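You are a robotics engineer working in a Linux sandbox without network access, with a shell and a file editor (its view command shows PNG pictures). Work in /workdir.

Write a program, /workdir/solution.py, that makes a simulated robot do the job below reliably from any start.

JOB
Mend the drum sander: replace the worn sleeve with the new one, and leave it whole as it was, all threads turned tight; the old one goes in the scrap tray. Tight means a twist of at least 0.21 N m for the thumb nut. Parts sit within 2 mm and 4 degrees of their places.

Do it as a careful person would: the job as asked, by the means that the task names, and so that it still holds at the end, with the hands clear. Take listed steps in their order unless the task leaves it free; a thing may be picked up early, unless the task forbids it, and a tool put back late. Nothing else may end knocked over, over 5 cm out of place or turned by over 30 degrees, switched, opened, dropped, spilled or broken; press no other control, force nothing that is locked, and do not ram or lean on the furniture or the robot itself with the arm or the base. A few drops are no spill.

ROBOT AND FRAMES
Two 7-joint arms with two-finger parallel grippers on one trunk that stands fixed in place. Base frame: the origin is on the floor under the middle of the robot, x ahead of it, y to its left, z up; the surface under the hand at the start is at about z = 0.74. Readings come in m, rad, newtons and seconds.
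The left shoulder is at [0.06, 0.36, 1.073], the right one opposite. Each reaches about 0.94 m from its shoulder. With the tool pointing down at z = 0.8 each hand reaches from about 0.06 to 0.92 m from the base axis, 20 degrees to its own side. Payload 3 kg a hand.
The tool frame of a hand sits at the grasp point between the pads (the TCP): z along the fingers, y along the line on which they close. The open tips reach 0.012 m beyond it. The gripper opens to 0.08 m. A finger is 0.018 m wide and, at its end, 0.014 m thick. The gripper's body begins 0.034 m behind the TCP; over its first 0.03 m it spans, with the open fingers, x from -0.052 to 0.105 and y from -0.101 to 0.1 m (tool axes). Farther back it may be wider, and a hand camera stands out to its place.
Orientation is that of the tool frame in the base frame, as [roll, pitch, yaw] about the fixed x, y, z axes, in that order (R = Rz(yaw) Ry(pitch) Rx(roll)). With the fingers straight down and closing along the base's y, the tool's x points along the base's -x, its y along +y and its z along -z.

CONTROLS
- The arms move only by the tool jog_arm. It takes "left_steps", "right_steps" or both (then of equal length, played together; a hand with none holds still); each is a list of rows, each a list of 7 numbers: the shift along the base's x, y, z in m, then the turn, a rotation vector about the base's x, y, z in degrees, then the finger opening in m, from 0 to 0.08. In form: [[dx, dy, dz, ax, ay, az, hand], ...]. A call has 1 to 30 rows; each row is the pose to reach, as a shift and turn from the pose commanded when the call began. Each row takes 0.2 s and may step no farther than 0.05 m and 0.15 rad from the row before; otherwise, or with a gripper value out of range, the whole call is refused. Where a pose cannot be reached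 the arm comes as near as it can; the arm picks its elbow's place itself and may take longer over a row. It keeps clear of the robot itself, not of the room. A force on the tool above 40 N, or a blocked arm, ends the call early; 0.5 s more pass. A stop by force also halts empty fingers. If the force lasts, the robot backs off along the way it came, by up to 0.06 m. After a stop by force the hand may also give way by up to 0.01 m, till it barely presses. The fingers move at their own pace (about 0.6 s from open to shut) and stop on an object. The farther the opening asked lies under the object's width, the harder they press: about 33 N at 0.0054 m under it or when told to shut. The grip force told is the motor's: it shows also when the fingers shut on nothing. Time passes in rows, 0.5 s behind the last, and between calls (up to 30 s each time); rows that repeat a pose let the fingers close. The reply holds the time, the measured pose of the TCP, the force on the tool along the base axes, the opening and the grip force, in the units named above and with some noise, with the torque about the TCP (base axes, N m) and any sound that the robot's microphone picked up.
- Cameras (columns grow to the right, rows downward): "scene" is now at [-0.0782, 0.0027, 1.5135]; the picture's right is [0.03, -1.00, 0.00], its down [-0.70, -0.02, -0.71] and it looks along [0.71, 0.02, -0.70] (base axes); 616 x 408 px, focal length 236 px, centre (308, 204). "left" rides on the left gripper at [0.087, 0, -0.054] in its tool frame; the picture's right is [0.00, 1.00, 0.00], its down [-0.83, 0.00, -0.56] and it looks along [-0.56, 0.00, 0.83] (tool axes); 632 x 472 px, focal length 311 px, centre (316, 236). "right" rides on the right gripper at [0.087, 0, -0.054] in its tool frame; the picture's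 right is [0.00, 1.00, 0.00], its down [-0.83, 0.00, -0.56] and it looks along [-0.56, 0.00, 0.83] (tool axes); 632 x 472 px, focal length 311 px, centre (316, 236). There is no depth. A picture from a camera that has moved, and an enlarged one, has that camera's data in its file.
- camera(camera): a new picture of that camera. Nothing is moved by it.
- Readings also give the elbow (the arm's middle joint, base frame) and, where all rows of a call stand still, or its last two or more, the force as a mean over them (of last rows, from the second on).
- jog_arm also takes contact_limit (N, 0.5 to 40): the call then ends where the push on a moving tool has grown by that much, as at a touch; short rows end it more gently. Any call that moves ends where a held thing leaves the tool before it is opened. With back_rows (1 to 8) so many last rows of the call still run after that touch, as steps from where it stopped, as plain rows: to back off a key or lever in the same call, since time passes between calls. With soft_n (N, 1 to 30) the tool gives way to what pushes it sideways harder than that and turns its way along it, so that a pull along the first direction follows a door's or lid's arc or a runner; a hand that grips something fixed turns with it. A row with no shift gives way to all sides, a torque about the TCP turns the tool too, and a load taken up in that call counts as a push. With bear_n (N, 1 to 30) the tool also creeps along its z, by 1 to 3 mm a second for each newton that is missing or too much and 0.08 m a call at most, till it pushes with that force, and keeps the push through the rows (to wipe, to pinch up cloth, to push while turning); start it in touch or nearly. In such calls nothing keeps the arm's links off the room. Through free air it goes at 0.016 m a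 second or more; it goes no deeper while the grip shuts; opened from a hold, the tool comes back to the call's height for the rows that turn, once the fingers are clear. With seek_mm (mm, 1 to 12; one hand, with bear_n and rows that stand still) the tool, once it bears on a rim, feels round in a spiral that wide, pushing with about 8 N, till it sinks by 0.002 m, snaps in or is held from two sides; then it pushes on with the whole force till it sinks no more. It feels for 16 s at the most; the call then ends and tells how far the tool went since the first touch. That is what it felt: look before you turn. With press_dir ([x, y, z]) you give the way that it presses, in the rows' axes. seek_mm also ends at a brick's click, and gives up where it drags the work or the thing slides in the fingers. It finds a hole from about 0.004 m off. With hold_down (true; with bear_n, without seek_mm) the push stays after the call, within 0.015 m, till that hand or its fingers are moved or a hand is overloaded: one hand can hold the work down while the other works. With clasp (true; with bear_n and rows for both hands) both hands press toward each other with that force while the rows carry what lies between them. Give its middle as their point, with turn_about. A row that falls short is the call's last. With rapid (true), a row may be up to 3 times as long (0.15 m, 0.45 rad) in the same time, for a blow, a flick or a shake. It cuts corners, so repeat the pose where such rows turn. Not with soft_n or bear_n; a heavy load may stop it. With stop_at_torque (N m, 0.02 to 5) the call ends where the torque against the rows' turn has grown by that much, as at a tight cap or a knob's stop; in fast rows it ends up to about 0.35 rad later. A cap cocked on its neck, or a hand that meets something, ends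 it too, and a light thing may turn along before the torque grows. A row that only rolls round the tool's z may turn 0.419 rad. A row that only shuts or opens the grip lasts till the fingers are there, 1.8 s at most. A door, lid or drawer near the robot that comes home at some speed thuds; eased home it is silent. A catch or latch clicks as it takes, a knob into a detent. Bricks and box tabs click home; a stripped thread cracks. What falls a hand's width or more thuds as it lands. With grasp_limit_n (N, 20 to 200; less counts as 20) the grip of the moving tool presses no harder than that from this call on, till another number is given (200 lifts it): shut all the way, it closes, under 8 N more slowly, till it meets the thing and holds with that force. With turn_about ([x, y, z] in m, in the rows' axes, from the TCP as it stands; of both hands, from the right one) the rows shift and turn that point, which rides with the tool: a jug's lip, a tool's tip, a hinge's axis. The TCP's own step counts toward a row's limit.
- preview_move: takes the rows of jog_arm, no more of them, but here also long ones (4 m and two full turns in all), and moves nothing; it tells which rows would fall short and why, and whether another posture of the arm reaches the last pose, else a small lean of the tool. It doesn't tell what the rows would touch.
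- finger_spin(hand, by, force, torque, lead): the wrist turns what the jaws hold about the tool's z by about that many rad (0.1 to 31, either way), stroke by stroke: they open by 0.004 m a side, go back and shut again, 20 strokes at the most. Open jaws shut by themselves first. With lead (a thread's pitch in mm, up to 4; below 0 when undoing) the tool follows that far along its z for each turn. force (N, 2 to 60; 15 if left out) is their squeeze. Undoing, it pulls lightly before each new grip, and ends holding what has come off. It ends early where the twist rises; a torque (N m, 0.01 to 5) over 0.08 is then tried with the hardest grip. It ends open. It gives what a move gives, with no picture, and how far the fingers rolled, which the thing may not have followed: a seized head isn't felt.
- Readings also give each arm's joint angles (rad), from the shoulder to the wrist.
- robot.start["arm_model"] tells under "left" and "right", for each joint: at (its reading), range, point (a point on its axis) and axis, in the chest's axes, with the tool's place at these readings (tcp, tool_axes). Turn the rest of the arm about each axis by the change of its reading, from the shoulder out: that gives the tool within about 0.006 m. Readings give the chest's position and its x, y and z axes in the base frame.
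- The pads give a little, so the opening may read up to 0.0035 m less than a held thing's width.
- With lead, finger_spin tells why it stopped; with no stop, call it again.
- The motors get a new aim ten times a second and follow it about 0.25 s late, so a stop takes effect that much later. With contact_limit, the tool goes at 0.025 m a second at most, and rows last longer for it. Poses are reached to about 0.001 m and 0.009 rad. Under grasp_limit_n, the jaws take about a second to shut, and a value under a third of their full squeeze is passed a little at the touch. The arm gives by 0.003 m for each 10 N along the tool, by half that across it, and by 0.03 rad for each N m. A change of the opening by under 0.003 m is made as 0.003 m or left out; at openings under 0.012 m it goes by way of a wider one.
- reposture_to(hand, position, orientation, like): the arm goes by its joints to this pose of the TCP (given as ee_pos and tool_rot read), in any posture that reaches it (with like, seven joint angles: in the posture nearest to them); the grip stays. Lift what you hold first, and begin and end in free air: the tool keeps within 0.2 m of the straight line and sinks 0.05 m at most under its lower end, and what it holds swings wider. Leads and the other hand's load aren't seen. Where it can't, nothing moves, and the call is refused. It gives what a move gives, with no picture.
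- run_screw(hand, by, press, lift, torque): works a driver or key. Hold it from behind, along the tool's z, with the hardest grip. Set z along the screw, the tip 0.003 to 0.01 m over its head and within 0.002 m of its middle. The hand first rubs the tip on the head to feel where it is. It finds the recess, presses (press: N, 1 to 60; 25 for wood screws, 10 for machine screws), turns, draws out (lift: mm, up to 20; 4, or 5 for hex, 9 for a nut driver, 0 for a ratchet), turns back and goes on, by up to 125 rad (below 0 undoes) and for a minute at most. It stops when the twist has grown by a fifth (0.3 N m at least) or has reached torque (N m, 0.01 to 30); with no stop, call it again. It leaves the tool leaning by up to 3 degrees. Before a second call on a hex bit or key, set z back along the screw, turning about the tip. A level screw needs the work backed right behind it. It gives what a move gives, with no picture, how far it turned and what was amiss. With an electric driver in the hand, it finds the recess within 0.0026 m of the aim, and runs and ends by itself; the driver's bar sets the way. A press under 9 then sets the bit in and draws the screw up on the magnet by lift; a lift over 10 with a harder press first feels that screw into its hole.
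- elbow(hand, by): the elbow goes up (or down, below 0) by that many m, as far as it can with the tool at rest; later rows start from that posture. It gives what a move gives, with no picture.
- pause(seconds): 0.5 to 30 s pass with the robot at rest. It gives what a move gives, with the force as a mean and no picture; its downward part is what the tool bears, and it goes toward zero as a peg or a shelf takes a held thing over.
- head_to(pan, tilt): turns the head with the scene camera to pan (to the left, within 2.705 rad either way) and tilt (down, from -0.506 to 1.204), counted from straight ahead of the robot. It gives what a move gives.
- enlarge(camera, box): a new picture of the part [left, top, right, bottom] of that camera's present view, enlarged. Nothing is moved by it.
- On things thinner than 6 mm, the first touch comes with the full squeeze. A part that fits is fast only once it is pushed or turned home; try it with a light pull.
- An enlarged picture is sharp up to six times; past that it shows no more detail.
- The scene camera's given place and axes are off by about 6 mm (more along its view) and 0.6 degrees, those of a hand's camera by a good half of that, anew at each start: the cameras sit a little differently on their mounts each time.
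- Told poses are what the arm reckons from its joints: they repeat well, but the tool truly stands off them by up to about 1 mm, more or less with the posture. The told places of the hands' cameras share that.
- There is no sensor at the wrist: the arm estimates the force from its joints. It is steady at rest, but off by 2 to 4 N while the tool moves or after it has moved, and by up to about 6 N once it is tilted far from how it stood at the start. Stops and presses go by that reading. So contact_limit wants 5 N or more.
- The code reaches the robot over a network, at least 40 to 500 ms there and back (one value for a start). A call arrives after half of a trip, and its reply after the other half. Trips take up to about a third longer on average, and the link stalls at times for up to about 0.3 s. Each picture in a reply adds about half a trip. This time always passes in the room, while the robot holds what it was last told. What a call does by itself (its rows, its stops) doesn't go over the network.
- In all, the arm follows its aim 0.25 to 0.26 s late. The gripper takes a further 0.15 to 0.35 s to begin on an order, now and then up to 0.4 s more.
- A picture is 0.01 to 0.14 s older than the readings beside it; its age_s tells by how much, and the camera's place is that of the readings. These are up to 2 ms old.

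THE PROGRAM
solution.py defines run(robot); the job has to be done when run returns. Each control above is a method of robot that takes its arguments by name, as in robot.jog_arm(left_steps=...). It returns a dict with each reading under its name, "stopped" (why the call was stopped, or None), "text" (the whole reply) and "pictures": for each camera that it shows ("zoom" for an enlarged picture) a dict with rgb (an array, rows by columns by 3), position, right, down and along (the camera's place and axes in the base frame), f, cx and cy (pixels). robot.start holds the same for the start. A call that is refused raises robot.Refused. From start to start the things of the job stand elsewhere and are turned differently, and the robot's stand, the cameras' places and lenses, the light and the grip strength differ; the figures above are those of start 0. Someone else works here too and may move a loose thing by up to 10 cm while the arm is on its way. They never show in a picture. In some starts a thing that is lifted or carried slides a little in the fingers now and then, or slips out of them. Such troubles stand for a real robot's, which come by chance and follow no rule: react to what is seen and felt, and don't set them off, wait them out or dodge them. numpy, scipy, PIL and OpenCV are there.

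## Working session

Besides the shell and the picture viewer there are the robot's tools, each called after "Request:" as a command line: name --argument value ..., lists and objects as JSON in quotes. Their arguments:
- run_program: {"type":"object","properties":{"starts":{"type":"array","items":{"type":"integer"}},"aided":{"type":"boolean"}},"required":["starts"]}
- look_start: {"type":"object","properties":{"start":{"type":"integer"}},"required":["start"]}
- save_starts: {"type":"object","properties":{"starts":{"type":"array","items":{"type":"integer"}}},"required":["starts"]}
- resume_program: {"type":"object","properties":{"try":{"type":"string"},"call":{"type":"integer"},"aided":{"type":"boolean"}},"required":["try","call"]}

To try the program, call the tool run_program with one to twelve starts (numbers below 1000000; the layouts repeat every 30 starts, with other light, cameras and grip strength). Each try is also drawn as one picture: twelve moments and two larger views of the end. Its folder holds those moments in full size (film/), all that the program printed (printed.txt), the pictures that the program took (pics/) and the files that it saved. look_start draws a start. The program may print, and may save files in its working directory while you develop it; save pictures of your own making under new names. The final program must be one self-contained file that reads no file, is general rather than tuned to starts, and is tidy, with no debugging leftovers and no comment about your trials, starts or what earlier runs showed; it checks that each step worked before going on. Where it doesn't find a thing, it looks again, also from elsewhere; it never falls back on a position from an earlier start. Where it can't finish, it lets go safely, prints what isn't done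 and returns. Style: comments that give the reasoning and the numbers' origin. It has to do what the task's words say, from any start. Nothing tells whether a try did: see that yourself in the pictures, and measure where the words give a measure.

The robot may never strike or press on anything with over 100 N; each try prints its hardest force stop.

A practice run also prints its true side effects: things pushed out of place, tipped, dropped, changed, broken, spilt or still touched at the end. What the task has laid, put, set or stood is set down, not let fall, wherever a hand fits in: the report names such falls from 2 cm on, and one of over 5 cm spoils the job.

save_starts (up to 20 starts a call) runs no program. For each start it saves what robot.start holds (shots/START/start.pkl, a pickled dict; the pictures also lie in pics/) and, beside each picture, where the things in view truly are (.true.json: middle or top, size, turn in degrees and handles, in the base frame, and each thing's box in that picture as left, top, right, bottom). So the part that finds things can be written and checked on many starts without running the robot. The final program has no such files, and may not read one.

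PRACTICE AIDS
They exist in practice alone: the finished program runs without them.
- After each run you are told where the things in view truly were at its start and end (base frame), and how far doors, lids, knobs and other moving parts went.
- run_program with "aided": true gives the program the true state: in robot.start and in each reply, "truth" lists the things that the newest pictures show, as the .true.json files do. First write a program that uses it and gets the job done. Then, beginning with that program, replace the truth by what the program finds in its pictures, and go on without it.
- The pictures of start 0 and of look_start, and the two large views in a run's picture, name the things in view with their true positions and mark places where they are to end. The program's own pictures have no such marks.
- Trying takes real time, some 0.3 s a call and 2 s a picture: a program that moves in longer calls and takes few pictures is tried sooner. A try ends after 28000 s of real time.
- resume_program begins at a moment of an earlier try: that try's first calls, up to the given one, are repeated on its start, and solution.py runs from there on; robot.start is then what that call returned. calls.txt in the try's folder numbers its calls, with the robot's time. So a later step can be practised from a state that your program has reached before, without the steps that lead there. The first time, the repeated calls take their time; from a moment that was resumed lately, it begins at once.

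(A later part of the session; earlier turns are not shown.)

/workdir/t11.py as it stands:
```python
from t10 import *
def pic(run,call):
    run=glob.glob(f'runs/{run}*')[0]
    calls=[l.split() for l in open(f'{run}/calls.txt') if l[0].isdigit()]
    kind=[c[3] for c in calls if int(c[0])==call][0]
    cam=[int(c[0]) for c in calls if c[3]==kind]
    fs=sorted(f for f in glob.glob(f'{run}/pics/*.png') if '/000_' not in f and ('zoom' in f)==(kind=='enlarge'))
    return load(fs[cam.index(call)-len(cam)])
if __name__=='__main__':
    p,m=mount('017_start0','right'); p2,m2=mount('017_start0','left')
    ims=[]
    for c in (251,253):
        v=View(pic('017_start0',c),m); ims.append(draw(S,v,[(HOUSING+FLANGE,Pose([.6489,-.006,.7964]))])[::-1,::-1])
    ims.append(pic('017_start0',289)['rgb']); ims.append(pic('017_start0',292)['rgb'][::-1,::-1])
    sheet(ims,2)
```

```bash
cd /workdir && sed -n 1,330p src/job.py
```

```text
# ---------------------------------------------------------------- The job

class Job:
    def __init__(self, robot):
        self.robot = robot
        readings = dict(robot.start)
        readings.update(robot.pause(seconds=0.5))  #DEV
        self.hands = [Hand(robot, side, readings) for side in ('left', 'right')]
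        self.active = None          # One hand works at a time; the other waits aside.
        self.bench = None
        self.scene = self.open_view = None
        self.scene_mount = Pose()
        self.failed_grasps = []
        self.seat_z = {}            # The seat's height as each arm reckons it.

    # Getting about

    def rise(self, hand, z):
        if hand.aim.p[2] < z - 0.003:
            hand.move(Pose([*hand.aim.p[:2], z], hand.aim.R))

    def make_way_for(self, hand):
        if self.active not in (None, hand):
            self.rest(self.active)
        self.active = hand

    def travel(self, hand, goal):
        """Takes the hand up, across and down to the goal."""
        self.make_way_for(hand)
        if not hand.aim.is_near(Pose([*goal.p[:2], hand.aim.p[2]], goal.R), 0.004, 0.1):
            way = hand.way(goal, 0.012)
            direct = self.bench.passes_leaflets(hand, way)
            if direct and hand.part:
                hand.follow(self.bench.low_way(hand, way))
            else:
                self.rise(hand, self.bench.clear_z)
                above = Pose([*goal.p[:2], max(goal.p[2], self.bench.clear_z)], goal.R)
                if not direct:      # Draw back from the leaflets first, and do the turning there.
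                    x = self.bench.sander.p[0] - 0.08
                    hand.move(Pose([min(x, hand.aim.p[0]), *hand.aim.p[1:]], hand.aim.R))
                    hand.move(Pose([min(x, above.p[0]), *above.p[1:]], above.R))
                hand.move(above)
            if hand.aim.is_near(goal, 0.001, 0.01):
                return
        hand.move(goal, STRIKE_SAFE)

    def rest(self, hand):
        """Parks the hand high at its own side, out of the other's way and of the scene camera's view."""
        goal = Pose([0.45, -0.42 * hand.inward, 1.08], down(0))
        if self.active is hand:
            self.travel(hand, goal)
            self.active = None
        else:
            hand.move(goal)

    def nearest_hand(self, *points):
        """The hand that best reaches all the points, or at least the first."""
        def strain(hand):
            stretches = [hand.stretch(Pose(point, down(0))) for point in points]
            return stretches[0] > REACH - 0.01, max(stretches)
        return min(self.hands, key=strain)

    def first_in_reach(self, hand, choices):
        self.make_way_for(hand)
        for tool, pose in islice(choices, 12):
            if hand.reaches(tool, self.bench.clear_z):
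                return tool, pose
        return None

    def seat_pose(self, hand, height=0.0):
        return Pose([*self.bench.sander.p[:2], self.seat_z[hand] + height])

    def work_pose(self, hand, height):
        return Pose(self.seat_pose(hand, height).p, hand.upright(WORK_YAW))

    # Looking

    def look_bench(self, middle=None, half_width=0.45):
        """The scene camera's view, enlarged to the bench from its front edge to behind the sander."""
        middle = self.bench.sander.p if middle is None else middle
        area = hull([block(-0.27, 0.15, -half_width, half_width, BENCH_Z, BENCH_Z + 0.12)], Pose([*middle[:2], 0]))
        reply = self.robot.enlarge(camera='scene', box=self.scene.box_around(area))
        return View(reply['pictures']['zoom'], self.scene_mount)

    def take_stock(self, parts):
        """Looks over the bench while a hand is at the spindle, where its arm hides little."""
        self.open_view = self.look_bench()
        self.bench.find_tray(self.open_view)
        for part in parts:
            for pose, _ in self.bench.search(part, self.open_view, *self.bench.area, 0.004, [0])[:1]:
                self.bench.loose[part] = pose

    def find_sander(self):
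        """Searches the arms' working range with the scene camera, turning the head if need be."""
        for pan in (0, 0.3, -0.3):
            self.robot.head_to(pan=pan, tilt=0.8)
            self.scene_mount = Pose()
            self.scene = View(self.robot.camera(camera='scene')['pictures']['scene'])
            middle = np.array([0.68, 0.8 * pan, BENCH_Z + SEAT])
            guesses = [Pose(middle, turn(yaw * DEG * UP)) for yaw in range(-40, 41, 8)]
            pose, match = locate(HOUSING + STACK, guesses, self.look_bench(middle), [0.2, 0.3, 0],
                                 [0.02, 0.02, 0.001, 1e-3, 1e-3, 0.1], step=0.006)
            dbg('sander', pose.p, rotvec_of(pose.R), round(match, 2))  #DEV
            if match > GOOD:
                return Pose(pose.p, turn(rotvec_of(pose.R) * UP))
        raise Trouble('the sander is not to be seen')

    def overlook(self, hand, shape, depth, screens=()):
        """Finds the whole sander with the hand's camera, also if it was pushed by 10 cm; gives view and pose."""
        sander = self.bench.sander
        for back, side in ((0.06, 0.0), (0.03, 0.06), (0.1, -0.04)):
            self.travel(hand, hand.within_reach(Pose(sander.p + [-back, -side * hand.inward, 0.185], down(0))))
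            view = hand.look()
            view.screens += screens
            for yaws, spread, step, enough in (([0], 0.04, 0.003, GOOD), (range(-30, 31, 5), 0.12, 0.005, FAIR)):
                pose, match = locate(shape, [sander * Pose(R=turn(yaw * DEG * UP)) for yaw in yaws], view,
                                     [spread, spread, depth], [0.01, 0.01, depth + 1e-4, 0.004, 0.004, 0.1], step=step)
                dbg('overlook', pose.p, rotvec_of(pose.R), round(match, 2))  #DEV
                if match > enough:
                    return view, Pose(pose.p, turn(rotvec_of(pose.R) * UP))
        raise Trouble(f'the {hand.side} camera does not find the sander')

    def sander_has_moved(self, hand):
        """Finds the sander anew, since it stands loose on the bench. From above that is good to 3 mm."""
        before = self.bench.sander
        _, pose = self.overlook(hand, HOUSING, 0.0, [(STACK, before)])
        moved = np.linalg.norm((pose.p - before.p)[:2]) > 0.005
        if moved:
            self.bench.sander = Pose([*pose.p[:2], before.p[2]], pose.R)
        return moved

    def calibrate(self, hand):
        """Measures the spindle's place and the true place of the hand's camera together.

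        The camera's error turns with the hand and the spindle does not, so views from four sides tell
        them apart. Only the height stays open, and that is felt on top of the nut.
        """
        far, sander = self.overlook(hand, HOUSING + STACK, 0.015)
        over = (NUT_TOP + TIP + 0.022) * UP     # The height is still uncertain by 1 cm.
        views, seen = [], []
        for yaw in (-50, 205, 125, 40):
            hand.move(Pose(sander.p + over, hand.upright(yaw)), STRIKE_SAFE)
            view = hand.look(hull(STACK, sander, 0.012))
            pose, match = locate(STACK, spun(sander), view, [0.024, 0.024, 0.006], [0.01] * 3 + [0.006, 0.006, 1])
            dbg('near', pose.p, round(match, 2))  #DEV
            if match > GOOD:
                views.append(view)
                seen.append(pose)
        if len(views) < 3:
            raise Trouble(f'the {hand.side} camera does not see the spindle clearly')
        # The place as seen is the true place less the camera's offset, turned into the base frame.
        rows = np.vstack([np.c_[np.eye(3), -view.told.R] for view in views])
        axis = sander.p + np.linalg.lstsq(rows, np.concatenate([pose.p - sander.p for pose in seen]), rcond=0.1)[0][:3]
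        hand.opening = 0.015    # Both fingertips then come down on the knob, either side of its bore.
        hand.move(Pose(axis + over, hand.aim.R))
        axis[2] = hand.touch(0.045) - NUT_TOP
        offset = np.mean([(axis - pose.p) @ view.told.R for view, pose in zip(views, seen)], 0)
        for view in [far] + views:
            view.frame = view.told * Pose(offset)
        pose, match = fit(STACK, Pose(axis, turn(rotvec_of(seen[-1].R) * UP)), [far] + views,
                          [0.003, 0.003, 1e-6, 0.001, 0.001, 1], mount_slack=[0.004] * 3 + [0.006] * 3, reach=0.0015)
        mount = far.told.inverse() * far.frame
        dbg('calibrated', hand.side, pose.p, round(match, 2), mount.p, rotvec_of(mount.R))  #DEV
        if np.linalg.norm(mount.p) > 0.02:
            raise Trouble('the thumb nut was not felt where it was seen')
        hand.mount, self.seat_z[hand] = mount, pose.p[2]
        self.bench.sander = Pose(pose.p, sander.R)

    def find_spindle(self, hand, part):
        """Brings the held part over the spindle, high enough to see past it, and measures the spindle's place."""
        for _ in range(2):
            self.travel(hand, self.work_pose(hand, STUD_TOP + hand.held.p[2] + 0.03))
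            guess = self.seat_pose(hand)
            view = hand.look(hull(part.beneath, guess, 0.006))
            pose, match = locate(part.beneath, [guess], view, [0.008, 0.008, 0],
                                 [0.005, 0.005, 1e-4, 1e-3, 1e-3, 1e-6], step=0.001, play=PLAY)
            dbg('spindle', pose.p, pose.p - guess.p, round(match, 2))  #DEV
            if match > FAIR:
                if part not in SLEEVES:     # What sits on the spindle has play; the stud itself is the surer mark.
                    stud, match = fit(STUD, pose, [view], [0.0005, 0.0005] + [1e-6] * 4, reach=0.0007)
                    dbg('  stud', stud.p - guess.p, round(match, 2))  #DEV
                    pose = stud if match > GOOD else pose
                self.bench.sander.p[:2] = pose.outward(part.mouth * UP)[:2]
                return
            if not self.sander_has_moved(hand):
                break
        raise Trouble(f'the spindle does not look ready for the {part.name}')

    def on_spindle(self, hand, part):
        """The part's pose if it is on the spindle, at any height, else None."""
        hand.opening = part.width + SPARE
        half = (part.mouth - part.seat) / 2
        for _ in range(2):
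            self.travel(hand, self.work_pose(hand, part.mouth + max(part.height, 0.015) + TIP + 0.005))
            guess = self.seat_pose(hand, part.seat + half)
            view = hand.look(np.vstack([hull(part.shape, guess.shifted(z * UP), 0.01) for z in (-half, half)]))
            view.screens += [] if part is NUT else [(STUD, self.seat_pose(hand))]
            for rock in (0.003, 0.1):
                pose, match = locate(part.shape, part.spins(guess), view, [0.005, 0.005, half + 0.001],
                                     [0.002, 0.002, 0.003, rock, rock, 1.0 if part.sided else 1e-6], step=0.001)
                dbg('on_spindle', part.name, pose.p - self.seat_pose(hand, part.seat).p, pose.R[:2, 2] / DEG, round(match, 2))  #DEV
                # A rim beneath can pass for the part, but only for one that would be sunk below its seat.
                if match > GOOD and self.over_seat(hand, part, pose) > -0.003:
                    return pose
            if not self.sander_has_moved(hand):
                break
        return None

    def over_seat(self, hand, part, pose):
        return pose.p[2] - self.seat_z[hand] - part.seat

    def look_closer(self, hand, part, point):
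        """The part's pose and match if the hand's camera finds it near this point, in any attitude, else None, 0."""
        self.travel(hand, self.bench.viewpoint(hand, part, point))
        view = hand.look(point + (part.width + 0.025) * np.r_[np.eye(3), -np.eye(3)])
        odd = [tilt for tilt in range(15, 180 if part.sided else 90, 15) if tilt not in part.rests]
        return next(iter(self.bench.search(part, view, point, [0.03, 0.03], 0.002, [*part.rests, *odd])), (None, 0))

    def bench_views(self, part):
        """Views of the bench, each one more trouble to get than the one before."""
        for _ in range(2):      # The part may be moved while the hand is on its way to it.
            yield self.look_bench()
        self.stand_clear()
        sander = self.bench.sander
        for y in (0, -0.38, 0.38):
            yield self.look_bench(sander.p + [0, y, 0], 0.2)
        for x, y in ((-0.02, -0.1), (-0.02, 0.1), (-0.09, 0), (0.05, -0.05), (0.05, 0.05), (-0.1, -0.3), (-0.1, 0.3)):
            point = sander.outward([x, y, 0])
            point[2] = self.bench.level(part, point) + 0.005
            hand = self.nearest_hand(point)
            self.travel(hand, self.bench.viewpoint(hand, part, point))
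            yield hand.look()

    def leads(self, part):
        """Poses where the part may lie: first where it was last seen, then what wider views suggest."""
        if part in self.bench.loose:
            yield self.bench.loose[part]
        for view in self.bench_views(part):
            for pose, _ in self.bench.search(part, view, *self.bench.area, 0.004, part.rests)[:3]:
                yield pose

    def find(self, part, bound_for):
        """The pose of a part that is off the spindle, as seen from close by."""
        checked, best, best_match = [], None, 0
        for point in map(part.middle, self.leads(part)):
            if all(np.linalg.norm(point - other) > 0.015 for other in checked):
                checked.append(point)
                pose, match = self.look_closer(self.nearest_hand(point, bound_for), part, point)
                if match > best_match:
                    best, best_match = pose, match
                if match > SURE:
                    break
        if best is None:
            raise Trouble(f'the {part.name} is nowhere to be seen')
        self.bench.loose[part] = best
        return best

    def find_tray(self):
        for view in self.bench_views(WORN):
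            if self.bench.find_tray(view):
                return self.bench.tray
        raise Trouble('the scrap tray is nowhere to be seen')

    # Handling

    def grip(self, hand, part, pose, goal):
        """From just before the part, goes round it and shuts the fingers on it."""
        if hand.feel(goal.p[2] + 0.002, 10, 0.004, goal.R[:, 2]) and hand.pose.p[2] > goal.p[2] + 0.004:
            raise Trouble(f'the fingers met something on the way to the {part.name}')
        hand.settle(goal)
        hand.shut(part, pose)

    def pick_up(self, part, lying, bound_for):
        """Takes a part that lies about, and lifts it; returns the hand that has it."""
        def failures(grasp):
            return sum(grasp[0].is_near(tool, 0.01, 20 * DEG) for tool in self.failed_grasps)
        first = self.nearest_hand(lying.p, bound_for)
        for hand in sorted(self.hands, key=lambda hand: hand is not first):
            choice = self.first_in_reach(hand, sorted(self.bench.grasps(hand, part, lying), key=failures))
            if choice:
                break
        else:
            raise Trouble(f'no hand gets at the {part.name}')
        goal, pose = choice
        self.failed_grasps.append(goal)     # Till it has worked.
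        hand.opening = float(min(part.opening(pose, goal), WIDEST))
        before = TIP + 0.018 - goal.inward(hull(part.shape, pose))[:, 2].min()
        self.travel(hand, goal * Pose(-before * UP))
        rock = 0.003 if abs(pose.R[2, 2]) > 0.999 else 0.05
        view = hand.look(hull(part.shape, pose, 0.01))
        view.screens += self.bench.others(part)
        again, match = locate(part.shape, [pose], view, [0.006, 0.006, 0],
                              [0.005, 0.005, 0.001, rock, rock, 0.3 if part.sided else 1e-6])
        dbg('pick_up', part.name, again.p - pose.p, round(match, 2), truth(part, again))  #DEV
        if match < GOOD:
            raise Trouble(f'the {part.name} is no longer where it was')
        goal = goal.shifted((part.middle(again) - part.middle(pose)) * [1, 1, 0])
        hand.move(goal * Pose((0.008 - before) * UP), STRIKE_SAFE)
        self.bench.loose.pop(part, None)
        self.grip(hand, part, again, goal)
        self.failed_grasps.pop()
        hand.move(hand.aim.shifted(0.025 * goal.R[:, 2] / goal.R[2, 2]))
        return hand

    def fetch(self, part, bound_for, lying=None):
        """Gets the part upright into a hand that reaches its goal, setting it down between grips as needed."""
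        for _ in range(5):
            hand = self.pick_up(part, lying or self.find(part, bound_for), bound_for)
            if hand.see_load() and hand.holds_straight() and hand.stretch(Pose(bound_for, down(0))) < REACH - 0.005:
                return hand
            lying = self.lay_down(hand)
        raise Trouble(f'the {part.name} does not come upright into the fingers')

    def set_down(self, hand, places):
        """Sets the held part down at one of the places; returns its pose as it is then seen, or None."""
        part = hand.part
        for _ in range(3):      # If the part slides on the way, the hand has to stand otherwise.
            choice = self.first_in_reach(hand, self.bench.landings(hand, places))
            if not choice:
                raise Trouble(f'there is no room to set the {part.name} down')
            goal, pose = choice
            self.travel(hand, goal.shifted(0.025 * UP))
            made_out = hand.see_load()
            if np.linalg.norm((goal * hand.held).p - pose.p) < 0.002:
                break
        if hand.lower((pose * hand.held.inverse()).p[2], 6) > 0.006 and made_out:
            raise Trouble(f'the {part.name} met something on its way down')
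        hand.release()
```

```bash
cd /workdir && sed -n 331,800p src/job.py; cat src/devlog.py; cat x_drop.py
```

```text
        self.bench.loose[part] = pose
        hand.move(hand.aim.shifted(0.04 * UP), STRIKE_SAFE)
        seen, _ = self.look_closer(hand, part, part.middle(pose))
        self.bench.loose[part] = seen or pose
        return seen

    def lay_down(self, hand):
        """Sets the held part down on the bench, where the hand that is to use it can take it."""
        user = self.nearest_hand((self.bench.tray if hand.part is WORN else self.bench.sander).p)
        if np.linalg.norm((hand.pose.p - self.bench.sander.p)[:2]) < 0.02:
            self.take_stock(self.bench.loose.keys() & {NEW})
        return self.set_down(hand, self.bench.bare_places(self.open_view, hand.pose.p, [hand, user]))

    def unscrew(self, hand, pose):
        """Turns the nut until it is off its thread and held. The hand drifts, so it is centred every two turns."""
        force = 25
        for _ in range(8):
            goal = Pose(pose.p + (NUT.waist + 0.005) * UP, hand.aim.R)
            hand.move(goal, STRIKE_SAFE)
            hand.settle(goal)
            hand.spin(by=-4 * np.pi, force=force, lead=-PITCH)
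            if hand.opening == 0:
                hand.part, hand.held = NUT, Pose((NUT.waist + 0.004) * UP, FINGERS_DOWN)
                return
            before, pose = pose, self.look_at_nut(hand)
            if pose.p[2] < before.p[2] + 0.001:     # It has not risen: the fingers slipped on it.
                force = 60
        raise Trouble('the thumb nut does not come off')

    def look_at_nut(self, hand):
        """Draws the fingers back from the nut after turning it, and returns its pose."""
        hand.opening = NUT.width + SPARE
        hand.move(self.work_pose(hand, STUD_TOP + NUT.height + TIP + 0.005))
        pose = self.on_spindle(hand, NUT)
        if pose is None:
            raise Trouble('the thumb nut has left the spindle')
        return pose

    def take_off(self, hand, part, pose):
        if part is NUT:
            self.unscrew(hand, pose)
        else:
            # The tips must stay above the washer's lower face, or they would meet the sleeve,
            # and the palm must stay above the stud.
            z = max(pose.p[2] + max(part.waist + 0.003, TIP + 0.0005), self.seat_z[hand] + STUD_TOP - PALM)
            hand.move(Pose([*pose.p[:2], hand.aim.p[2]], hand.aim.R))
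            self.grip(hand, part, pose, Pose([*pose.p[:2], z], hand.aim.R))
        if hand.feel(self.seat_z[hand] + STUD_TOP + hand.held.p[2] + 0.008, 30, 0.004):
            raise Trouble(f'the {part.name} does not come off')
        hand.move(Pose(hand.aim.p, hand.upright(WORK_YAW)))
        if not hand.see_load():
            raise Trouble(f'the {part.name} is not to be made out in the fingers')

    def slide_on(self, hand):
        """Lowers the held part over the spindle and lets it go there."""
        part = hand.part
        for _ in range(4):
            self.find_spindle(hand, part)
            if not (hand.see_load() and hand.holds_straight()):
                raise Trouble(f'the {part.name} has slid in the fingers')
            # The nut rests on the thread's first turn, 8 mm over its seat. A sleeve can be led down
            # only till the stud nears the palm, and slides the last few mm by itself.
            home = max(part.seat + (0.008 if part is NUT else 0), STUD_TOP - PALM - hand.held.p[2] + 0.004)
            goal = self.work_pose(hand, home) * Pose(R=FINGERS_DOWN) * hand.held.inverse()
            mouth = goal.shifted((part.mouth + 0.003 - home) * UP)
            hand.move(Pose([*mouth.p[:2], hand.aim.p[2]], mouth.R))
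            if not hand.feel(mouth.p[2], 8, 0.004):
                hand.settle(mouth)
            short = hand.lower(goal.p[2], 20, 0.003) if part is NEW else hand.lower(goal.p[2], 7, 0.0015)
            dbg('inserted', part.name, hand.pose.p - goal.p)  #DEV
            # A sleeve that binds when it is half on is better pressed home than pulled at.
            if short < (0.025 if part is NEW else 0.003) or hand.feel(mouth.p[2] + 0.003, 15, 0.004):
                hand.release()
                hand.move(hand.aim.shifted(0.035 * UP), STRIKE_SAFE)
                return
        raise Trouble(f'the {part.name} does not go onto the spindle')

    def press_home(self, hand, part):
        """Pushes a part down the spindle with both fingertips on its rim."""
        hand.opening = 0.032
        hand.move(hand.aim)
        hand.lower(self.seat_z[hand] + part.seat + part.height + TIP - 0.003, 28)

    def let_go(self):
        """Frees the working hand after trouble, without letting anything fall."""
        hand = self.active
        if hand is None:
            return
        if hand.part:
            hand.jog([hand.aim] * 4)    # Fingers that have lost their load need this long to shut.
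            foot = self.bench.sander.inward((hand.pose * hand.held).p)
            threaded = np.hypot(*foot[:2]) < 0.005 and foot[2] < hand.part.mouth - 0.004
            if hand.gap > 0.004 and not threaded:
                try:
                    self.lay_down(hand)
                except (Trouble, self.robot.Refused):
                    if hand.part and hand.gap > 0.004:
                        hand.lower(self.bench.z + TIP, 8, 0.004)
            if hand.part and np.hypot(*foot[:2]) > 0.04:    # It is likeliest to be found right below.
                below = [*hand.pose.p[:2], self.bench.level(hand.part, hand.pose.p)]
                self.bench.loose[hand.part] = Pose(below)
        if hand.part:
            hand.release()
        self.rise(hand, self.bench.clear_z)

    # The steps. Each one looks first how things stand, so it can be run again after any trouble.

    def survey(self):
        for hand in self.hands:
            self.rest(hand)
        roughly = self.find_sander()
        self.bench = Bench(roughly)
        for hand in sorted(self.hands, key=lambda hand: hand is self.nearest_hand(roughly.p)):
            hand.mount = Pose()
            self.calibrate(hand)
        # The sander's measured place corrects the scene camera, whose errors come to 3 cm at the most.
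        error = self.bench.sander.p - roughly.p
        self.scene_mount = Pose(error @ self.scene.told.R if np.linalg.norm(error) < 0.045 else (0, 0, 0))
        self.take_stock([NEW])
        # The sander is not taken apart till all that the job needs has been seen.
        if self.bench.tray is None:
            self.find_tray()
        if NEW not in self.bench.loose:
            self.find(NEW, roughly.p)

    def lay_aside(self, part):
        hand = self.nearest_hand(self.bench.sander.p)
        pose = self.on_spindle(hand, part)
        if pose:
            self.take_off(hand, part, pose)
        else:
            pose = self.find(part, self.bench.sander.p)
            if pose.p[2] < self.bench.sander.p[2] + 0.03 and not self.bench.in_tray(pose.p):
                return      # It is out of the way where it lies.
            hand = self.pick_up(part, pose, self.bench.sander.p)
            hand.see_load()
        if self.lay_down(hand) is None:
            raise Trouble(f'the {part.name} is not where it was laid')

    def scrap_worn(self):
        tray = self.find_tray()
        hand = self.nearest_hand(self.bench.sander.p, tray.p)
        pose = self.on_spindle(hand, WORN)
        if pose:
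            self.take_off(hand, WORN, pose)
        else:
            pose = self.find(WORN, tray.p)
            if self.is_scrapped(pose):
                return
            hand = self.fetch(WORN, tray.p, pose)
        for _ in range(3):      # The tray may be moved while the hand is on its way.
            self.travel(hand, self.bench.viewpoint(hand, WORN, tray.p + 0.04 * UP))
            if not (self.bench.find_tray(hand.look()) or self.bench.find_tray(self.look_bench())):
                raise Trouble('the scrap tray is no longer to be seen')
            before, tray = tray, self.bench.tray
            if np.linalg.norm(tray.p - before.p) < 0.02:
                break
        pose = self.set_down(hand, [tray.outward([x, 0, TRAY_FLOOR]) for x in (0, -0.012)])
        self.bench.find_tray(hand.look())
        if pose is None or not self.is_scrapped(pose):
            raise Trouble('the worn sleeve is not in the scrap tray')

    def is_scrapped(self, pose):
        ends = pose.outward([[0, 0, 0], [0, 0, WORN.height]])
        return self.bench.in_tray(ends).all()

    def put_on(self, part):
        """Gets the part onto the spindle; returns the hand that did it and the part's pose."""
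        hand = self.nearest_hand(self.bench.sander.p)
        pose = None if part in self.bench.loose else self.on_spindle(hand, part)
        if pose is None:
            hand = self.fetch(part, self.bench.sander.p)
            self.slide_on(hand)
            pose = self.on_spindle(hand, part)
        if pose is None:
            raise Trouble(f'the {part.name} is not on the spindle')
        return hand, pose

    def seat(self, part):
        hand, pose = self.put_on(part)
        if self.over_seat(hand, part, pose) > 0.0015:
            self.press_home(hand, part)
            pose = self.on_spindle(hand, part)
            if pose and self.over_seat(hand, part, pose) > 0.002:
                self.take_off(hand, part, pose)
            if pose is None or hand.part:
                raise Trouble(f'the {part.name} does not go down to its seat')

    def screw_on_nut(self):
        """Done when the twist has reached TIGHT twice running and the nut is seen down on the washer."""
        hand, pose = self.put_on(NUT)
        tight = 0
        for _ in range(12):
            goal = Pose(pose.p + (NUT.waist + 0.003) * UP, hand.aim.R)
            hand.move(goal, STRIKE_SAFE)
            hand.settle(goal)
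            tight = tight + 1 if 'torque asked' in hand.spin(by=6 * np.pi, force=20, lead=PITCH, torque=TIGHT) else 0
            pose = self.look_at_nut(hand)
            if tight >= 2 and self.over_seat(hand, NUT, pose) < 0.0015:
                return
            if tight >= 3:      # Tight while still high: it sits askew on the thread, so begin afresh.
                self.take_off(hand, NUT, pose)
                break
        raise Trouble('the thumb nut does not come down tight')

    def stand_clear(self):
        self.make_way_for(None)

    def attempt(self, step):
        """Runs a step till it works. A part may slip more than once, hence six tries."""
        for _ in range(6):
            for action in (step, self.let_go):
                try:
                    action()
                    if action is step:
                        return True
                except (Trouble, self.robot.Refused) as trouble:
                    print('Trouble:', trouble)
                    dbg('TROUBLE', trouble)  #DEV
        return False


def run(robot):
    robot = Spy(robot)  #DEV
    job = Job(robot)
    steps = [('find the sander', job.survey),
             ('take off the thumb nut', lambda: job.lay_aside(NUT)),
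             ('take off the washer', lambda: job.lay_aside(WASHER)),
             ('put the worn sleeve in the scrap tray', job.scrap_worn),
             ('put on the new sleeve', lambda: job.seat(NEW)),
             ('put on the washer', lambda: job.seat(WASHER)),
             ('screw the thumb nut tight', job.screw_on_nut),
             ('take the hands clear', job.stand_clear)]
    steps = resumed(job, steps)  #DEV
    for number, (_, step) in enumerate(steps):
        dbg('STEP', _); SPY['step'] = _  #DEV
        if not job.attempt(step):
            print('Not done:', '; '.join(name for name, _ in steps[number:]))
            return
    print('Done: the new sleeve is on, the thumb nut is tight, and the worn sleeve is in the scrap tray.')


def log(hand, r):
    import sys
    h = hand.side
    known = ('clock', 'left_', 'right_', 'chest', 'head', 'right joints', 'left joints')
    extra = [l[:130] for l in r['text'].split('\n') if not l.startswith(known)]
    f = sys._getframe(2); names = []
    while f and len(names) < 3:
        if f.f_code.co_name != 'jog': names.append(f.f_code.co_name)
        f = f.f_back
    lean, yaw = lean_and_yaw(hand.pose.R)
    dbg(f"{r['clock']:.0f} {h[0]} {'<'.join(names)} {r[h+'_ee_pos']} lean {np.round(lean[:2]/DEG,1)} yaw {yaw/DEG:.0f} F {r[h+'_wrist_force']} Mz {r[h+'_moment'][2]} gap {r[h+'_finger_gap']} {r[h+'_grip_force']}", extra or '')


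def dbg(*a):
    with open('log.txt', 'a') as f:
        with np.printoptions(precision=4, suppress=True):
            print(f'[{SPY.get("n", 0)}]', *a, file=f)


SPY = {}


class Spy:
    def __init__(self, robot):
        self._r = robot; self.start = robot.start; self.Refused = robot.Refused
        SPY.setdefault('n', 0)

    def __getattr__(self, name):
        def call(**k):
            dump()
            r = getattr(self._r, name)(**k)
            SPY['n'] += 1
            for t in r.get('truth') or []:
                if 'centre' in t: SPY[t['name']] = t
            return r
        return call


def truth(part, pose):
    t = SPY.get(part.name)
    if not t: return ''
    return f"truth {t['centre']} tilt {t.get('tilt')} err {np.round(1000 * (pose.outward(part.height / 2 * UP) - t['centre']), 1)}"


def dump():
    import pickle
    job = SPY.get('job')
    if job is None or job.bench is None: return
    P = lambda p: p and (p.p.tolist(), p.R.tolist())
    st = dict(n=SPY['n'], step=SPY['step'], sander=P(job.bench.sander), tray=P(job.bench.tray), scene_mount=P(job.scene_mount),
              loose={k.name: P(v) for k, v in job.bench.loose.items()}, active=job.active and job.active.side,
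              hands={h.side: (P(h.mount), h.part and h.part.name, P(h.held), job.seat_z.get(h) and float(job.seat_z[h]), P(h.aim), h.opening) for h in job.hands})
    with open('states.txt', 'a') as f: print(repr(st), file=f)


STATE = None


def resumed(job, steps):
    SPY['job'] = job
    st = STATE
    if st is None: return steps
    P = lambda p: p and Pose(*p)
    parts = {p.name: p for p in (NUT, WASHER, WORN, NEW)}
    job.scene_mount = P(st['scene_mount'])
    job.scene = View(job.robot.camera(camera='scene')['pictures']['scene'])
    SPY['n'] += st['n']; SPY['step'] = st['step']
    job.bench = Bench(P(st['sander'])); job.bench.tray = P(st['tray'])
    job.bench.loose = {parts[k]: P(v) for k, v in st['loose'].items()}
    for h in job.hands:
        m, part, held, z, aim, opening = st['hands'][h.side]
        h.mount, h.part, h.held, job.seat_z[h], h.aim, h.opening = P(m), parts.get(part), P(held), z, P(aim) or h.aim, opening
        if h.side == st['active']: job.active = h
    job.open_view = job.look_bench()
    if not job.active.part: job.stand_clear(); job.open_view = job.look_bench()
    steps = steps[[n for n, _ in steps].index(st['step']):]
    return prelude(job, steps)


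def prelude(job, steps):
    job.let_go()
    return steps
def prelude(job, steps):
    part = PART; rng = np.random.default_rng(SEED)
    s = job.bench.sander.p; got = {}
    def step(): got['h'] = job.fetch(part, s)
    for i in range(COUNT):
        n0 = SPY['n']
        ok = False
        for _ in range(2):
            try: step(); ok = True; break
            except (Trouble, job.robot.Refused) as e:
                dbg('TROUBLE', e)
                try: job.let_go()
                except (Trouble, job.robot.Refused) as e: dbg('TROUBLE2', e)
        dbg('RESULT', ok, SPY['n'] - n0)
        if not ok: return []
        hand = got['h']
        goal, pose = job.first_in_reach(hand, job.bench.landings(hand, job.bench.bare_places(job.open_view, s, [hand])))
        job.travel(hand, goal.shifted(0.025 * UP))
        end = job.work_pose(hand, STUD_TOP + hand.held.p[2] + 0.03)
        way = job.bench.low_way(hand, hand.way(end, 0.012))
        if i < 1: dbg('WAY', [tuple(int(v) for v in 1000 * (p.p - s)) for p in way], job.bench.passes_leaflets(hand, way))
        k = rng.integers(6, len(way) - 5)
        if k > 20: hand.follow(way[:k - 10]); way = way[k - 10:]; k = 10
        tip = turn(np.r_[rng.normal(0, 0.05, 2), 0].clip(-.07, .07))
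        way = way[:k + 1] + [Pose(p.p, tip @ way[k].R) for p in way[k + 1:k + 3]]
        rows = hand.rows(way)
        for r in rows[hand.side + '_steps'][k:]: r[6] = part.width + SPARE
        hand.note(job.robot.jog_arm(**rows)); hand.aim = hand.pose; hand.part = None; hand.opening = part.width + SPARE
        job.robot.pause(seconds=4); job.let_go(); job.look_bench(); t = SPY[part.name]
        dbg('DROP', (goal.p - s)[:2].round(3), 'at', (way[-2].p - s).round(3), '->', (t['centre'] - s).round(3), t['tilt'])
    return []
```

```bash
cd /workdir && cat ev.sh; grep -E "search|TROUBLE|RESULT|DROP|pick_up " runs/025_start5/log.txt | cut -c1-260 | head -80
```

```text
#!/bin/bash
# ev.sh RUN [from] [to]: the log without plain moves
awk -F'[][]' -v a=${2:-0} -v b=${3:-99999} '$2>=a && $2<=b' runs/$1/log.txt | grep -v "lean \[.*[0-9] *$" | grep -v "changed by as much" | sed 's/; the commanded pose.*//; s/ F \[.*Mz [-0-9.]*//' | cut -c1-${W:-210}
[760] search thumb nut [([0.558, 0.296, 0.75], 0, 0.66), ([0.732, -0.443, 0.753], 43, 0.63), ([0.56, 0.266, 0.75], 0, 0.61)] truth [0.62, -0.051, 0.755] tilt 90 err [-61.7 347.1  -4.9]
[762] search thumb nut [([0.558, 0.312, 0.758], 101, 0.68), ([0.558, 0.302, 0.758], 101, 0.65), ([0.558, 0.324, 0.758], 101, 0.65)] truth [0.62, -0.051, 0.755] tilt 90 err [-61.5 363.2   2.9]
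[768] search thumb nut [([0.583, 0.263, 0.761], 106, 0.61), ([0.552, 0.289, 0.756], 76, 0.35), ([0.552, 0.276, 0.756], 76, 0.35)] truth [0.62, -0.051, 0.755] tilt 90 err [-37.1 314.1   6.2]
[769] search thumb nut [([0.557, 0.297, 0.75], 0, 0.8), ([0.621, 0.34, 0.759], 90, 0.7), ([0.591, 0.045, 0.802], 0, 0.68)] truth [0.62, -0.051, 0.755] tilt 90 err [-63.1 348.1  -4.9]
[771] search thumb nut [([0.604, 0.317, 0.759], 90, 0.62), ([0.62, 0.332, 0.759], 90, 0.61), ([0.599, 0.326, 0.759], 91, 0.41)] truth [0.62, -0.051, 0.755] tilt 90 err [-16.  368.5   4.2]
[773] search thumb nut [([0.572, 0.013, 0.807], 79, 0.56), ([0.572, 0.026, 0.807], 79, 0.55), ([0.606, 0.059, 0.806], 45, 0.22)] truth [0.62, -0.051, 0.755] tilt 90 err [-48.1  64.1  52.2]
[775] search thumb nut [([0.732, -0.248, 0.754], 43, 0.7), ([0.732, -0.196, 0.753], 43, 0.69), ([0.731, -0.251, 0.754], 43, 0.69)] truth [0.62, -0.051, 0.755] tilt 90 err [ 111.7 -197.    -1.5]
[779] search thumb nut [([0.734, -0.19, 0.756], 56, 0.58), ([0.738, -0.227, 0.758], 124, 0.55), ([0.718, -0.225, 0.753], 51, 0.37)] truth [0.62, -0.051, 0.755] tilt 90 err [ 113.9 -139.2    1.3]
[781] search thumb nut [([0.683, -0.224, 0.757], 108, 0.2), ([0.671, -0.214, 0.75], 0, 0.18), ([0.669, -0.196, 0.753], 46, 0.18)] truth [0.62, -0.051, 0.755] tilt 90 err [  62.8 -173.4    1.9]
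[782] search thumb nut [([0.732, -0.203, 0.753], 43, 0.67), ([0.729, -0.464, 0.754], 46, 0.67), ([0.732, -0.252, 0.754], 43, 0.59)] truth [0.62, -0.051, 0.755] tilt 90 err [ 112.3 -151.5   -1.7]
[784] search thumb nut [([0.732, -0.484, 0.756], 56, 0.59), ([0.715, -0.479, 0.756], 56, 0.53), ([0.722, -0.483, 0.755], 89, 0.23)] truth [0.62, -0.051, 0.755] tilt 90 err [ 111.7 -433.     0.8]
[785] search thumb nut [([0.565, 0.309, 0.754], 44, 0.78), ([0.564, 0.332, 0.754], 45, 0.78), ([0.564, 0.32, 0.754], 45, 0.72)] truth [0.62, -0.051, 0.755] tilt 90 err [-55.5 359.5  -1.1]
[788] search thumb nut [([0.555, 0.306, 0.755], 90, 0.61), ([0.573, 0.358, 0.759], 89, 0.35), ([0.573, 0.345, 0.759], 89, 0.3)] truth [0.62, -0.051, 0.755] tilt 90 err [-6.510e+01  3.572e+02  3.000e-01]
[791] search thumb nut [([0.654, 0.239, 0.754], 41, 0.69), ([0.773, 0.012, 0.754], 45, 0.54), ([0.616, 0.043, 0.802], 180, 0.37)] truth [0.62, -0.051, 0.755] tilt 90 err [ 33.7 289.8  -1.1]
[794] search thumb nut [([0.623, 0.252, 0.757], 83, 0.68), ([0.629, 0.261, 0.762], 97, 0.57), ([0.631, 0.261, 0.759], 90, 0.33)] truth [0.62, -0.051, 0.755] tilt 90 err [  2.7 303.    1.5]
[798] search thumb nut [([0.601, -0.038, 0.806], 39, 0.58), ([0.597, -0.038, 0.806], 39, 0.58), ([0.647, 0.063, 0.881], 0, 0.5)] truth [0.62, -0.051, 0.755] tilt 90 err [-18.6  13.4  51.3]
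[800] search thumb nut [([0.666, -0.177, 0.754], 46, 0.66), ([0.625, 0.056, 0.802], 0, 0.33), ([0.739, -0.253, 0.754], 46, 0.33)] truth [0.62, -0.051, 0.755] tilt 90 err [  45.9 -126.3   -1.4]
[805] search thumb nut [([0.697, -0.19, 0.75], 0, 0.18), ([0.694, -0.173, 0.755], 90, 0.18), ([0.696, -0.175, 0.754], 46, 0.18)] truth [0.62, -0.051, 0.755] tilt 90 err [  77.5 -139.2   -4.9]
[809] search thumb nut [([0.654, 0.248, 0.754], 44, 0.76), ([0.606, 0.248, 0.755], 44, 0.7), ([0.587, 0.248, 0.755], 43, 0.67)] truth [0.62, -0.051, 0.755] tilt 90 err [ 34.3 299.4  -0.5]
[814] search thumb nut [([0.619, 0.248, 0.756], 87, 0.38), ([0.587, 0.26, 0.762], 98, 0.26), ([0.598, 0.248, 0.756], 86, 0.26)] truth [0.62, -0.051, 0.755] tilt 90 err [ -0.8 299.5   0.8]
[818] search thumb nut [([0.623, -0.357, 0.754], 94, 0.78), ([0.625, -0.362, 0.756], 87, 0.69), ([0.675, -0.179, 0.753], 50, 0.47)] truth [0.62, -0.051, 0.755] tilt 90 err [   2.5 -305.8   -0.6]
[823] search thumb nut [([0.652, -0.353, 0.755], 63, 0.29), ([0.652, -0.369, 0.755], 63, 0.26), ([0.652, -0.38, 0.755], 62, 0.23)] truth [0.62, -0.051, 0.755] tilt 90 err [ 3.220e+01 -3.017e+02 -2.000e-01]
[825] search thumb nut [([0.64, -0.059, 0.754], 45, 0.65), ([0.623, -0.063, 0.754], 42, 0.52), ([0.648, -0.059, 0.753], 46, 0.51)] truth [0.62, -0.051, 0.755] tilt 90 err [20.3 -8.4 -1.5]
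[827] search thumb nut [([0.621, -0.051, 0.755], 90, 0.95), ([0.64, -0.049, 0.755], 90, 0.58), ([0.621, -0.05, 0.754], 43, 0.49)] truth [0.62, -0.051, 0.755] tilt 90 err [ 0.6 -0.1 -0.2]
[829] TROUBLE no hand gets at the thumb nut
[832] search thumb nut [([0.619, -0.055, 0.755], 79, 0.57), ([0.618, -0.052, 0.755], 92, 0.32), ([0.639, -0.049, 0.808], 85, 0.29)] truth [0.62, -0.051, 0.755] tilt 90 err [-0.6 -3.7  0.2]
[833] search thumb nut [([0.732, -0.426, 0.753], 43, 0.66), ([0.732, -0.439, 0.753], 43, 0.62), ([0.732, -0.475, 0.753], 44, 0.61)] truth [0.62, -0.051, 0.755] tilt 90 err [ 112.2 -375.3   -2.2]
[838] search thumb nut [([0.717, -0.489, 0.753], 50, 0.34), ([0.717, -0.479, 0.753], 50, 0.31), ([0.732, -0.483, 0.754], 46, 0.22)] truth [0.62, -0.051, 0.755] tilt 90 err [  97.2 -437.8   -1.9]
[841] search thumb nut [([0.616, 0.06, 0.806], 45, 0.27), ([0.62, 0.056, 0.807], 91, 0.27), ([0.607, 0.059, 0.807], 91, 0.22)] truth [0.62, -0.051, 0.755] tilt 90 err [ -3.6 111.4  50.8]
[842] search thumb nut [([0.556, 0.297, 0.75], 0, 0.76), ([0.592, 0.045, 0.802], 0, 0.76), ([0.597, 0.046, 0.802], 180, 0.68)] truth [0.62, -0.051, 0.755] tilt 90 err [-63.9 347.7  -4.9]
[844] search thumb nut [([0.586, 0.272, 0.759], 64, 0.48), ([0.556, 0.295, 0.755], 90, 0.44), ([0.555, 0.284, 0.755], 89, 0.39)] truth [0.62, -0.051, 0.755] tilt 90 err [-34.3 323.3   3.8]
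[846] search thumb nut [([0.733, -0.195, 0.753], 43, 0.75), ([0.732, -0.258, 0.753], 43, 0.67), ([0.731, -0.243, 0.754], 43, 0.67)] truth [0.62, -0.051, 0.755] tilt 90 err [ 112.5 -144.    -1.7]
[848] search thumb nut [([0.738, -0.228, 0.758], 124, 0.53), ([0.717, -0.196, 0.753], 50, 0.33), ([0.717, -0.211, 0.753], 50, 0.32)] truth [0.62, -0.051, 0.755] tilt 90 err [ 118.1 -176.6    2.7]
[853] search thumb nut [([0.601, 0.143, 0.755], 61, 0.5), ([0.609, 0.143, 0.755], 61, 0.49), ([0.592, 0.143, 0.755], 61, 0.44)] truth [0.62, -0.051, 0.755] tilt 90 err [-18.5 194.3   0. ]
[854] search thumb nut [([0.73, -0.454, 0.754], 45, 0.78), ([0.73, -0.428, 0.755], 43, 0.75), ([0.73, -0.447, 0.754], 44, 0.72)] truth [0.62, -0.051, 0.755] tilt 90 err [ 109.7 -403.1   -0.8]
[859] search thumb nut [([0.664, -0.483, 0.754], 64, 0.18), ([0.657, -0.461, 0.755], 89, 0.17), ([0.67, -0.444, 0.755], 90, 0.17)] truth [0.62, -0.051, 0.755] tilt 90 err [  43.8 -431.9   -0.5]
[860] search thumb nut [([0.565, 0.309, 0.754], 44, 0.76), ([0.562, 0.317, 0.754], 45, 0.74), ([0.665, 0.369, 0.76], 87, 0.7)] truth [0.62, -0.051, 0.755] tilt 90 err [-55.4 359.5  -1.1]
[863] search thumb nut [([0.655, 0.36, 0.76], 56, 0.58), ([0.655, 0.346, 0.76], 56, 0.54), ([0.648, 0.386, 0.756], 88, 0.49)] truth [0.62, -0.051, 0.755] tilt 90 err [ 35.  410.5   4.9]
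[866] search thumb nut [([0.654, 0.247, 0.755], 44, 0.64), ([0.581, 0.251, 0.75], 0, 0.45), ([0.616, 0.041, 0.802], 180, 0.42)] truth [0.62, -0.051, 0.755] tilt 90 err [ 34.4 298.4  -0.4]
[869] search thumb nut [([0.626, 0.258, 0.761], 71, 0.37), ([0.635, 0.258, 0.761], 71, 0.36), ([0.649, 0.261, 0.759], 90, 0.26)] truth [0.62, -0.051, 0.755] tilt 90 err [  6.2 308.8   5.9]
[873] search thumb nut [([0.624, -0.355, 0.756], 88, 0.65), ([0.597, -0.037, 0.806], 39, 0.63), ([0.605, -0.037, 0.806], 39, 0.59)] truth [0.62, -0.051, 0.755] tilt 90 err [   4.4 -303.8    0.8]
[878] search thumb nut [([0.653, -0.367, 0.755], 64, 0.28), ([0.652, -0.346, 0.755], 64, 0.24), ([0.653, -0.376, 0.755], 64, 0.24)] truth [0.62, -0.051, 0.755] tilt 90 err [  32.6 -315.6   -0.4]
[881] search thumb nut [([0.588, -0.053, 0.809], 107, 0.28), ([0.604, -0.068, 0.759], 114, 0.16), ([0.583, -0.045, 0.806], 46, 0.15)] truth [0.62, -0.051, 0.755] tilt 90 err [-32.1  -1.8  53.9]
[883] search thumb nut [([0.666, -0.178, 0.753], 46, 0.69), ([0.667, -0.174, 0.754], 47, 0.6), ([0.738, -0.254, 0.754], 44, 0.35)] truth [0.62, -0.051, 0.755] tilt 90 err [  45.8 -127.2   -1.7]
[888] search thumb nut [([0.667, -0.209, 0.753], 47, 0.21), ([0.672, -0.182, 0.753], 48, 0.21), ([0.696, -0.18, 0.75], 0, 0.19)] truth [0.62, -0.051, 0.755] tilt 90 err [  46.9 -157.7   -1.7]
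[892] search thumb nut [([0.659, 0.248, 0.755], 43, 0.76), ([0.588, 0.248, 0.755], 44, 0.64), ([0.597, 0.248, 0.755], 44, 0.62)] truth [0.62, -0.051, 0.755] tilt 90 err [ 39.2 299.4  -0.3]
[897] search thumb nut [([0.574, 0.279, 0.759], 94, 0.74), ([0.62, 0.258, 0.76], 74, 0.41), ([0.557, 0.273, 0.754], 95, 0.36)] truth [0.62, -0.051, 0.755] tilt 90 err [-45.8 330.4   3.5]
[901] search thumb nut [([0.766, 0.087, 0.756], 88, 0.72), ([0.625, -0.371, 0.756], 87, 0.65), ([0.625, -0.36, 0.755], 88, 0.62)] truth [0.62, -0.051, 0.755] tilt 90 err [146.5 138.3   0.5]
[905] search thumb nut [([0.749, 0.087, 0.755], 77, 0.65), ([0.753, 0.079, 0.756], 75, 0.52), ([0.749, 0.087, 0.757], 105, 0.43)] truth [0.62, -0.051, 0.755] tilt 90 err [129.  137.5   0.2]
[910] search thumb nut [([0.653, -0.389, 0.755], 64, 0.26), ([0.652, -0.366, 0.755], 63, 0.25), ([0.652, -0.376, 0.755], 63, 0.24)] truth [0.62, -0.051, 0.755] tilt 90 err [  32.6 -337.7   -0.5]
[912] search thumb nut [([0.654, -0.059, 0.753], 45, 0.64), ([0.646, -0.059, 0.753], 47, 0.58), ([0.628, -0.059, 0.753], 45, 0.55)] truth [0.62, -0.051, 0.755] tilt 90 err [33.8 -8.3 -1.5]
[916] search thumb nut [([0.651, -0.052, 0.755], 64, 0.37), ([0.624, -0.051, 0.754], 45, 0.35), ([0.651, -0.051, 0.755], 90, 0.34)] truth [0.62, -0.051, 0.755] tilt 90 err [31.2 -1.5 -0.3]
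[921] search thumb nut [([0.629, 0.148, 0.753], 44, 0.85), ([0.63, 0.148, 0.753], 44, 0.84), ([0.643, 0.147, 0.753], 45, 0.5)] truth [0.62, -0.051, 0.755] tilt 90 err [  9.3 198.7  -1.8]
[925] search thumb nut [([0.636, 0.142, 0.754], 68, 0.59), ([0.609, 0.142, 0.754], 68, 0.5), ([0.637, 0.143, 0.757], 69, 0.48)] truth [0.62, -0.051, 0.755] tilt 90 err [ 15.7 193.   -1.2]
[931] pick_up thumb nut [-0.0062 -0.0062 -0.    ] 0.74 truth [0.62, -0.051, 0.755] tilt 90 err [-52.  324.2   3.4]
[932] 2235 l follow<move<pick_up [0.5678, 0.2517, 0.7896] lean [39.9  0.1] yaw -90 F [-0.8, -2.8, 2.3] Mz 0.05 gap 0.036 0.0 
[933] 2237 l feel<grip<pick_up [0.5682, 0.2689, 0.7679] lean [39.9  0.1] yaw -90 F [-2.7, -1.4, 2.2] Mz -0.22 gap 0.036 0.0 
[934] 2238 l settle<grip<pick_up [0.5678, 0.271, 0.7674] lean [39.9  0.1] yaw -90 F [-2.6, -1.0, 1.4] Mz -0.27 gap 0.036 0.0 
[935] 2240 l settle<grip<pick_up [0.5678, 0.271, 0.7674] lean [39.9  0.1] yaw -90 F [-2.5, -1.0, 1.4] Mz -0.26 gap 0.036 0.0 
[936] 2241 l settle<grip<pick_up [0.5682, 0.2709, 0.7663] lean [39.9  0.1] yaw -90 F [-2.7, -1.1, 1.3] Mz -0.28 gap 0.036 0.1 
[937] 2243 l shut<grip<pick_up [0.568, 0.2712, 0.7663] lean [39.9 -0. ] yaw -90 F [-2.5, -2.2, 1.8] Mz -0.17 gap 0.004 36.8 
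[937] TROUBLE the thumb nut is not in the fingers
[940] RESULT False 181
```

```bash
cd /workdir && cat t12.py ed.py; ls runs/025_start5/pics | head -100 | tr '\n' ' '
```

```text
from t11 import *
PARTS={p.name:p for p in (NUT,WASHER,WORN,NEW)}
def state(run,call):
    run=glob.glob(f'runs/{run}*')[0]
    for l in open(run+'/states.txt'):
        if l.startswith("{'n': %d,"%call): return eval(l)
def hview(run,call,load=True):
    st=state(run,call-1); m,part,held,z,aim,op=st['hands'][st['active']]
    aim=Pose(*aim); sc=[(finger_screens(PARTS[part].width if part else op),aim)]
    if part and load: sc.append((PARTS[part].shape,aim*Pose(*held)))
    return View(pic(run,call),Pose(*m),sc),Pose([*st['sander'][0][:2],z or .796]),st
if __name__=='__main__':
    ims=[]
    for run,c in (('018_start3',206),('018_start4',257)):
        v,g,st=hview(run,c)
        p,m=locate(NUT.beneath,[g],v,[.008,.008,0],[0.005, 0.005, 1e-4, 1e-3, 1e-3, 1e-6], step=0.001); print(p.p-g.p,m)
        ims.append(draw(S,v,[(NUT.beneath,p)])[::-1,::-1])
    sheet(ims,2)
def ed(f,*pairs):
    p='/workdir/src/'+f; s=open(p).read()
    for a,b in zip(pairs[::2],pairs[1::2]):
        if isinstance(a,tuple):
            i=s.index(a[0]); j=s.index(a[1],i); s=s[:i]+b+s[j:]
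        else:
            assert s.count(a)==1,(s.count(a),a); s=s.replace(a,b)
    open(p,'w').write(s)
808_zoom.json 808_zoom.png 810_left.json 810_left.png 811_right.json 811_right.png 812_scene.json 812_scene.png 813_zoom.json 813_zoom.png 815_zoom.json 815_zoom.png 816_zoom.json 816_zoom.png 818_zoom.json 818_zoom.png 821_zoom.json 821_zoom.png 824_zoom.json 824_zoom.png 825_zoom.json 825_zoom.png 827_zoom.json 827_zoom.png 829_zoom.json 829_zoom.png 831_zoom.json 831_zoom.png 833_zoom.json 833_zoom.png 835_zoom.json 835_zoom.png 837_zoom.json 837_zoom.png 838_zoom.json 838_zoom.png 840_zoom.json 840_zoom.png 841_zoom.json 841_zoom.png 845_zoom.json 845_zoom.png 848_right.json 848_right.png 851_zoom.json 851_zoom.png 855_left.json 855_left.png 857_left.json 857_left.png 862_zoom.json 862_zoom.png 866_right.json 866_right.png 871_zoom.json 871_zoom.png 875_left.json 875_left.png 881_zoom.json 881_zoom.png 883_right.json 883_right.png 885_zoom.json 885_zoom.png 890_zoom.json 890_zoom.png 891_zoom.json 891_zoom.png 894_zoom.json 894_zoom.png 896_zoom.json 896_zoom.png 899_zoom.json 899_zoom.png 900_zoom.json 900_zoom.png 902_zoom.json 902_zoom.png 904_zoom.json 904_zoom.png 906_zoom.json 906_zoom.png 909_zoom.json 909_zoom.png 912_zoom.json 912_zoom.png 913_zoom.json 913_zoom.png 916_zoom.json 916_zoom.png 918_zoom.json 918_zoom.png 919_zoom.json 919_zoom.png 922_zoom.json 922_zoom.png 925_right.json 925_right.png 928_zoom.json 928_zoom.png 
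```

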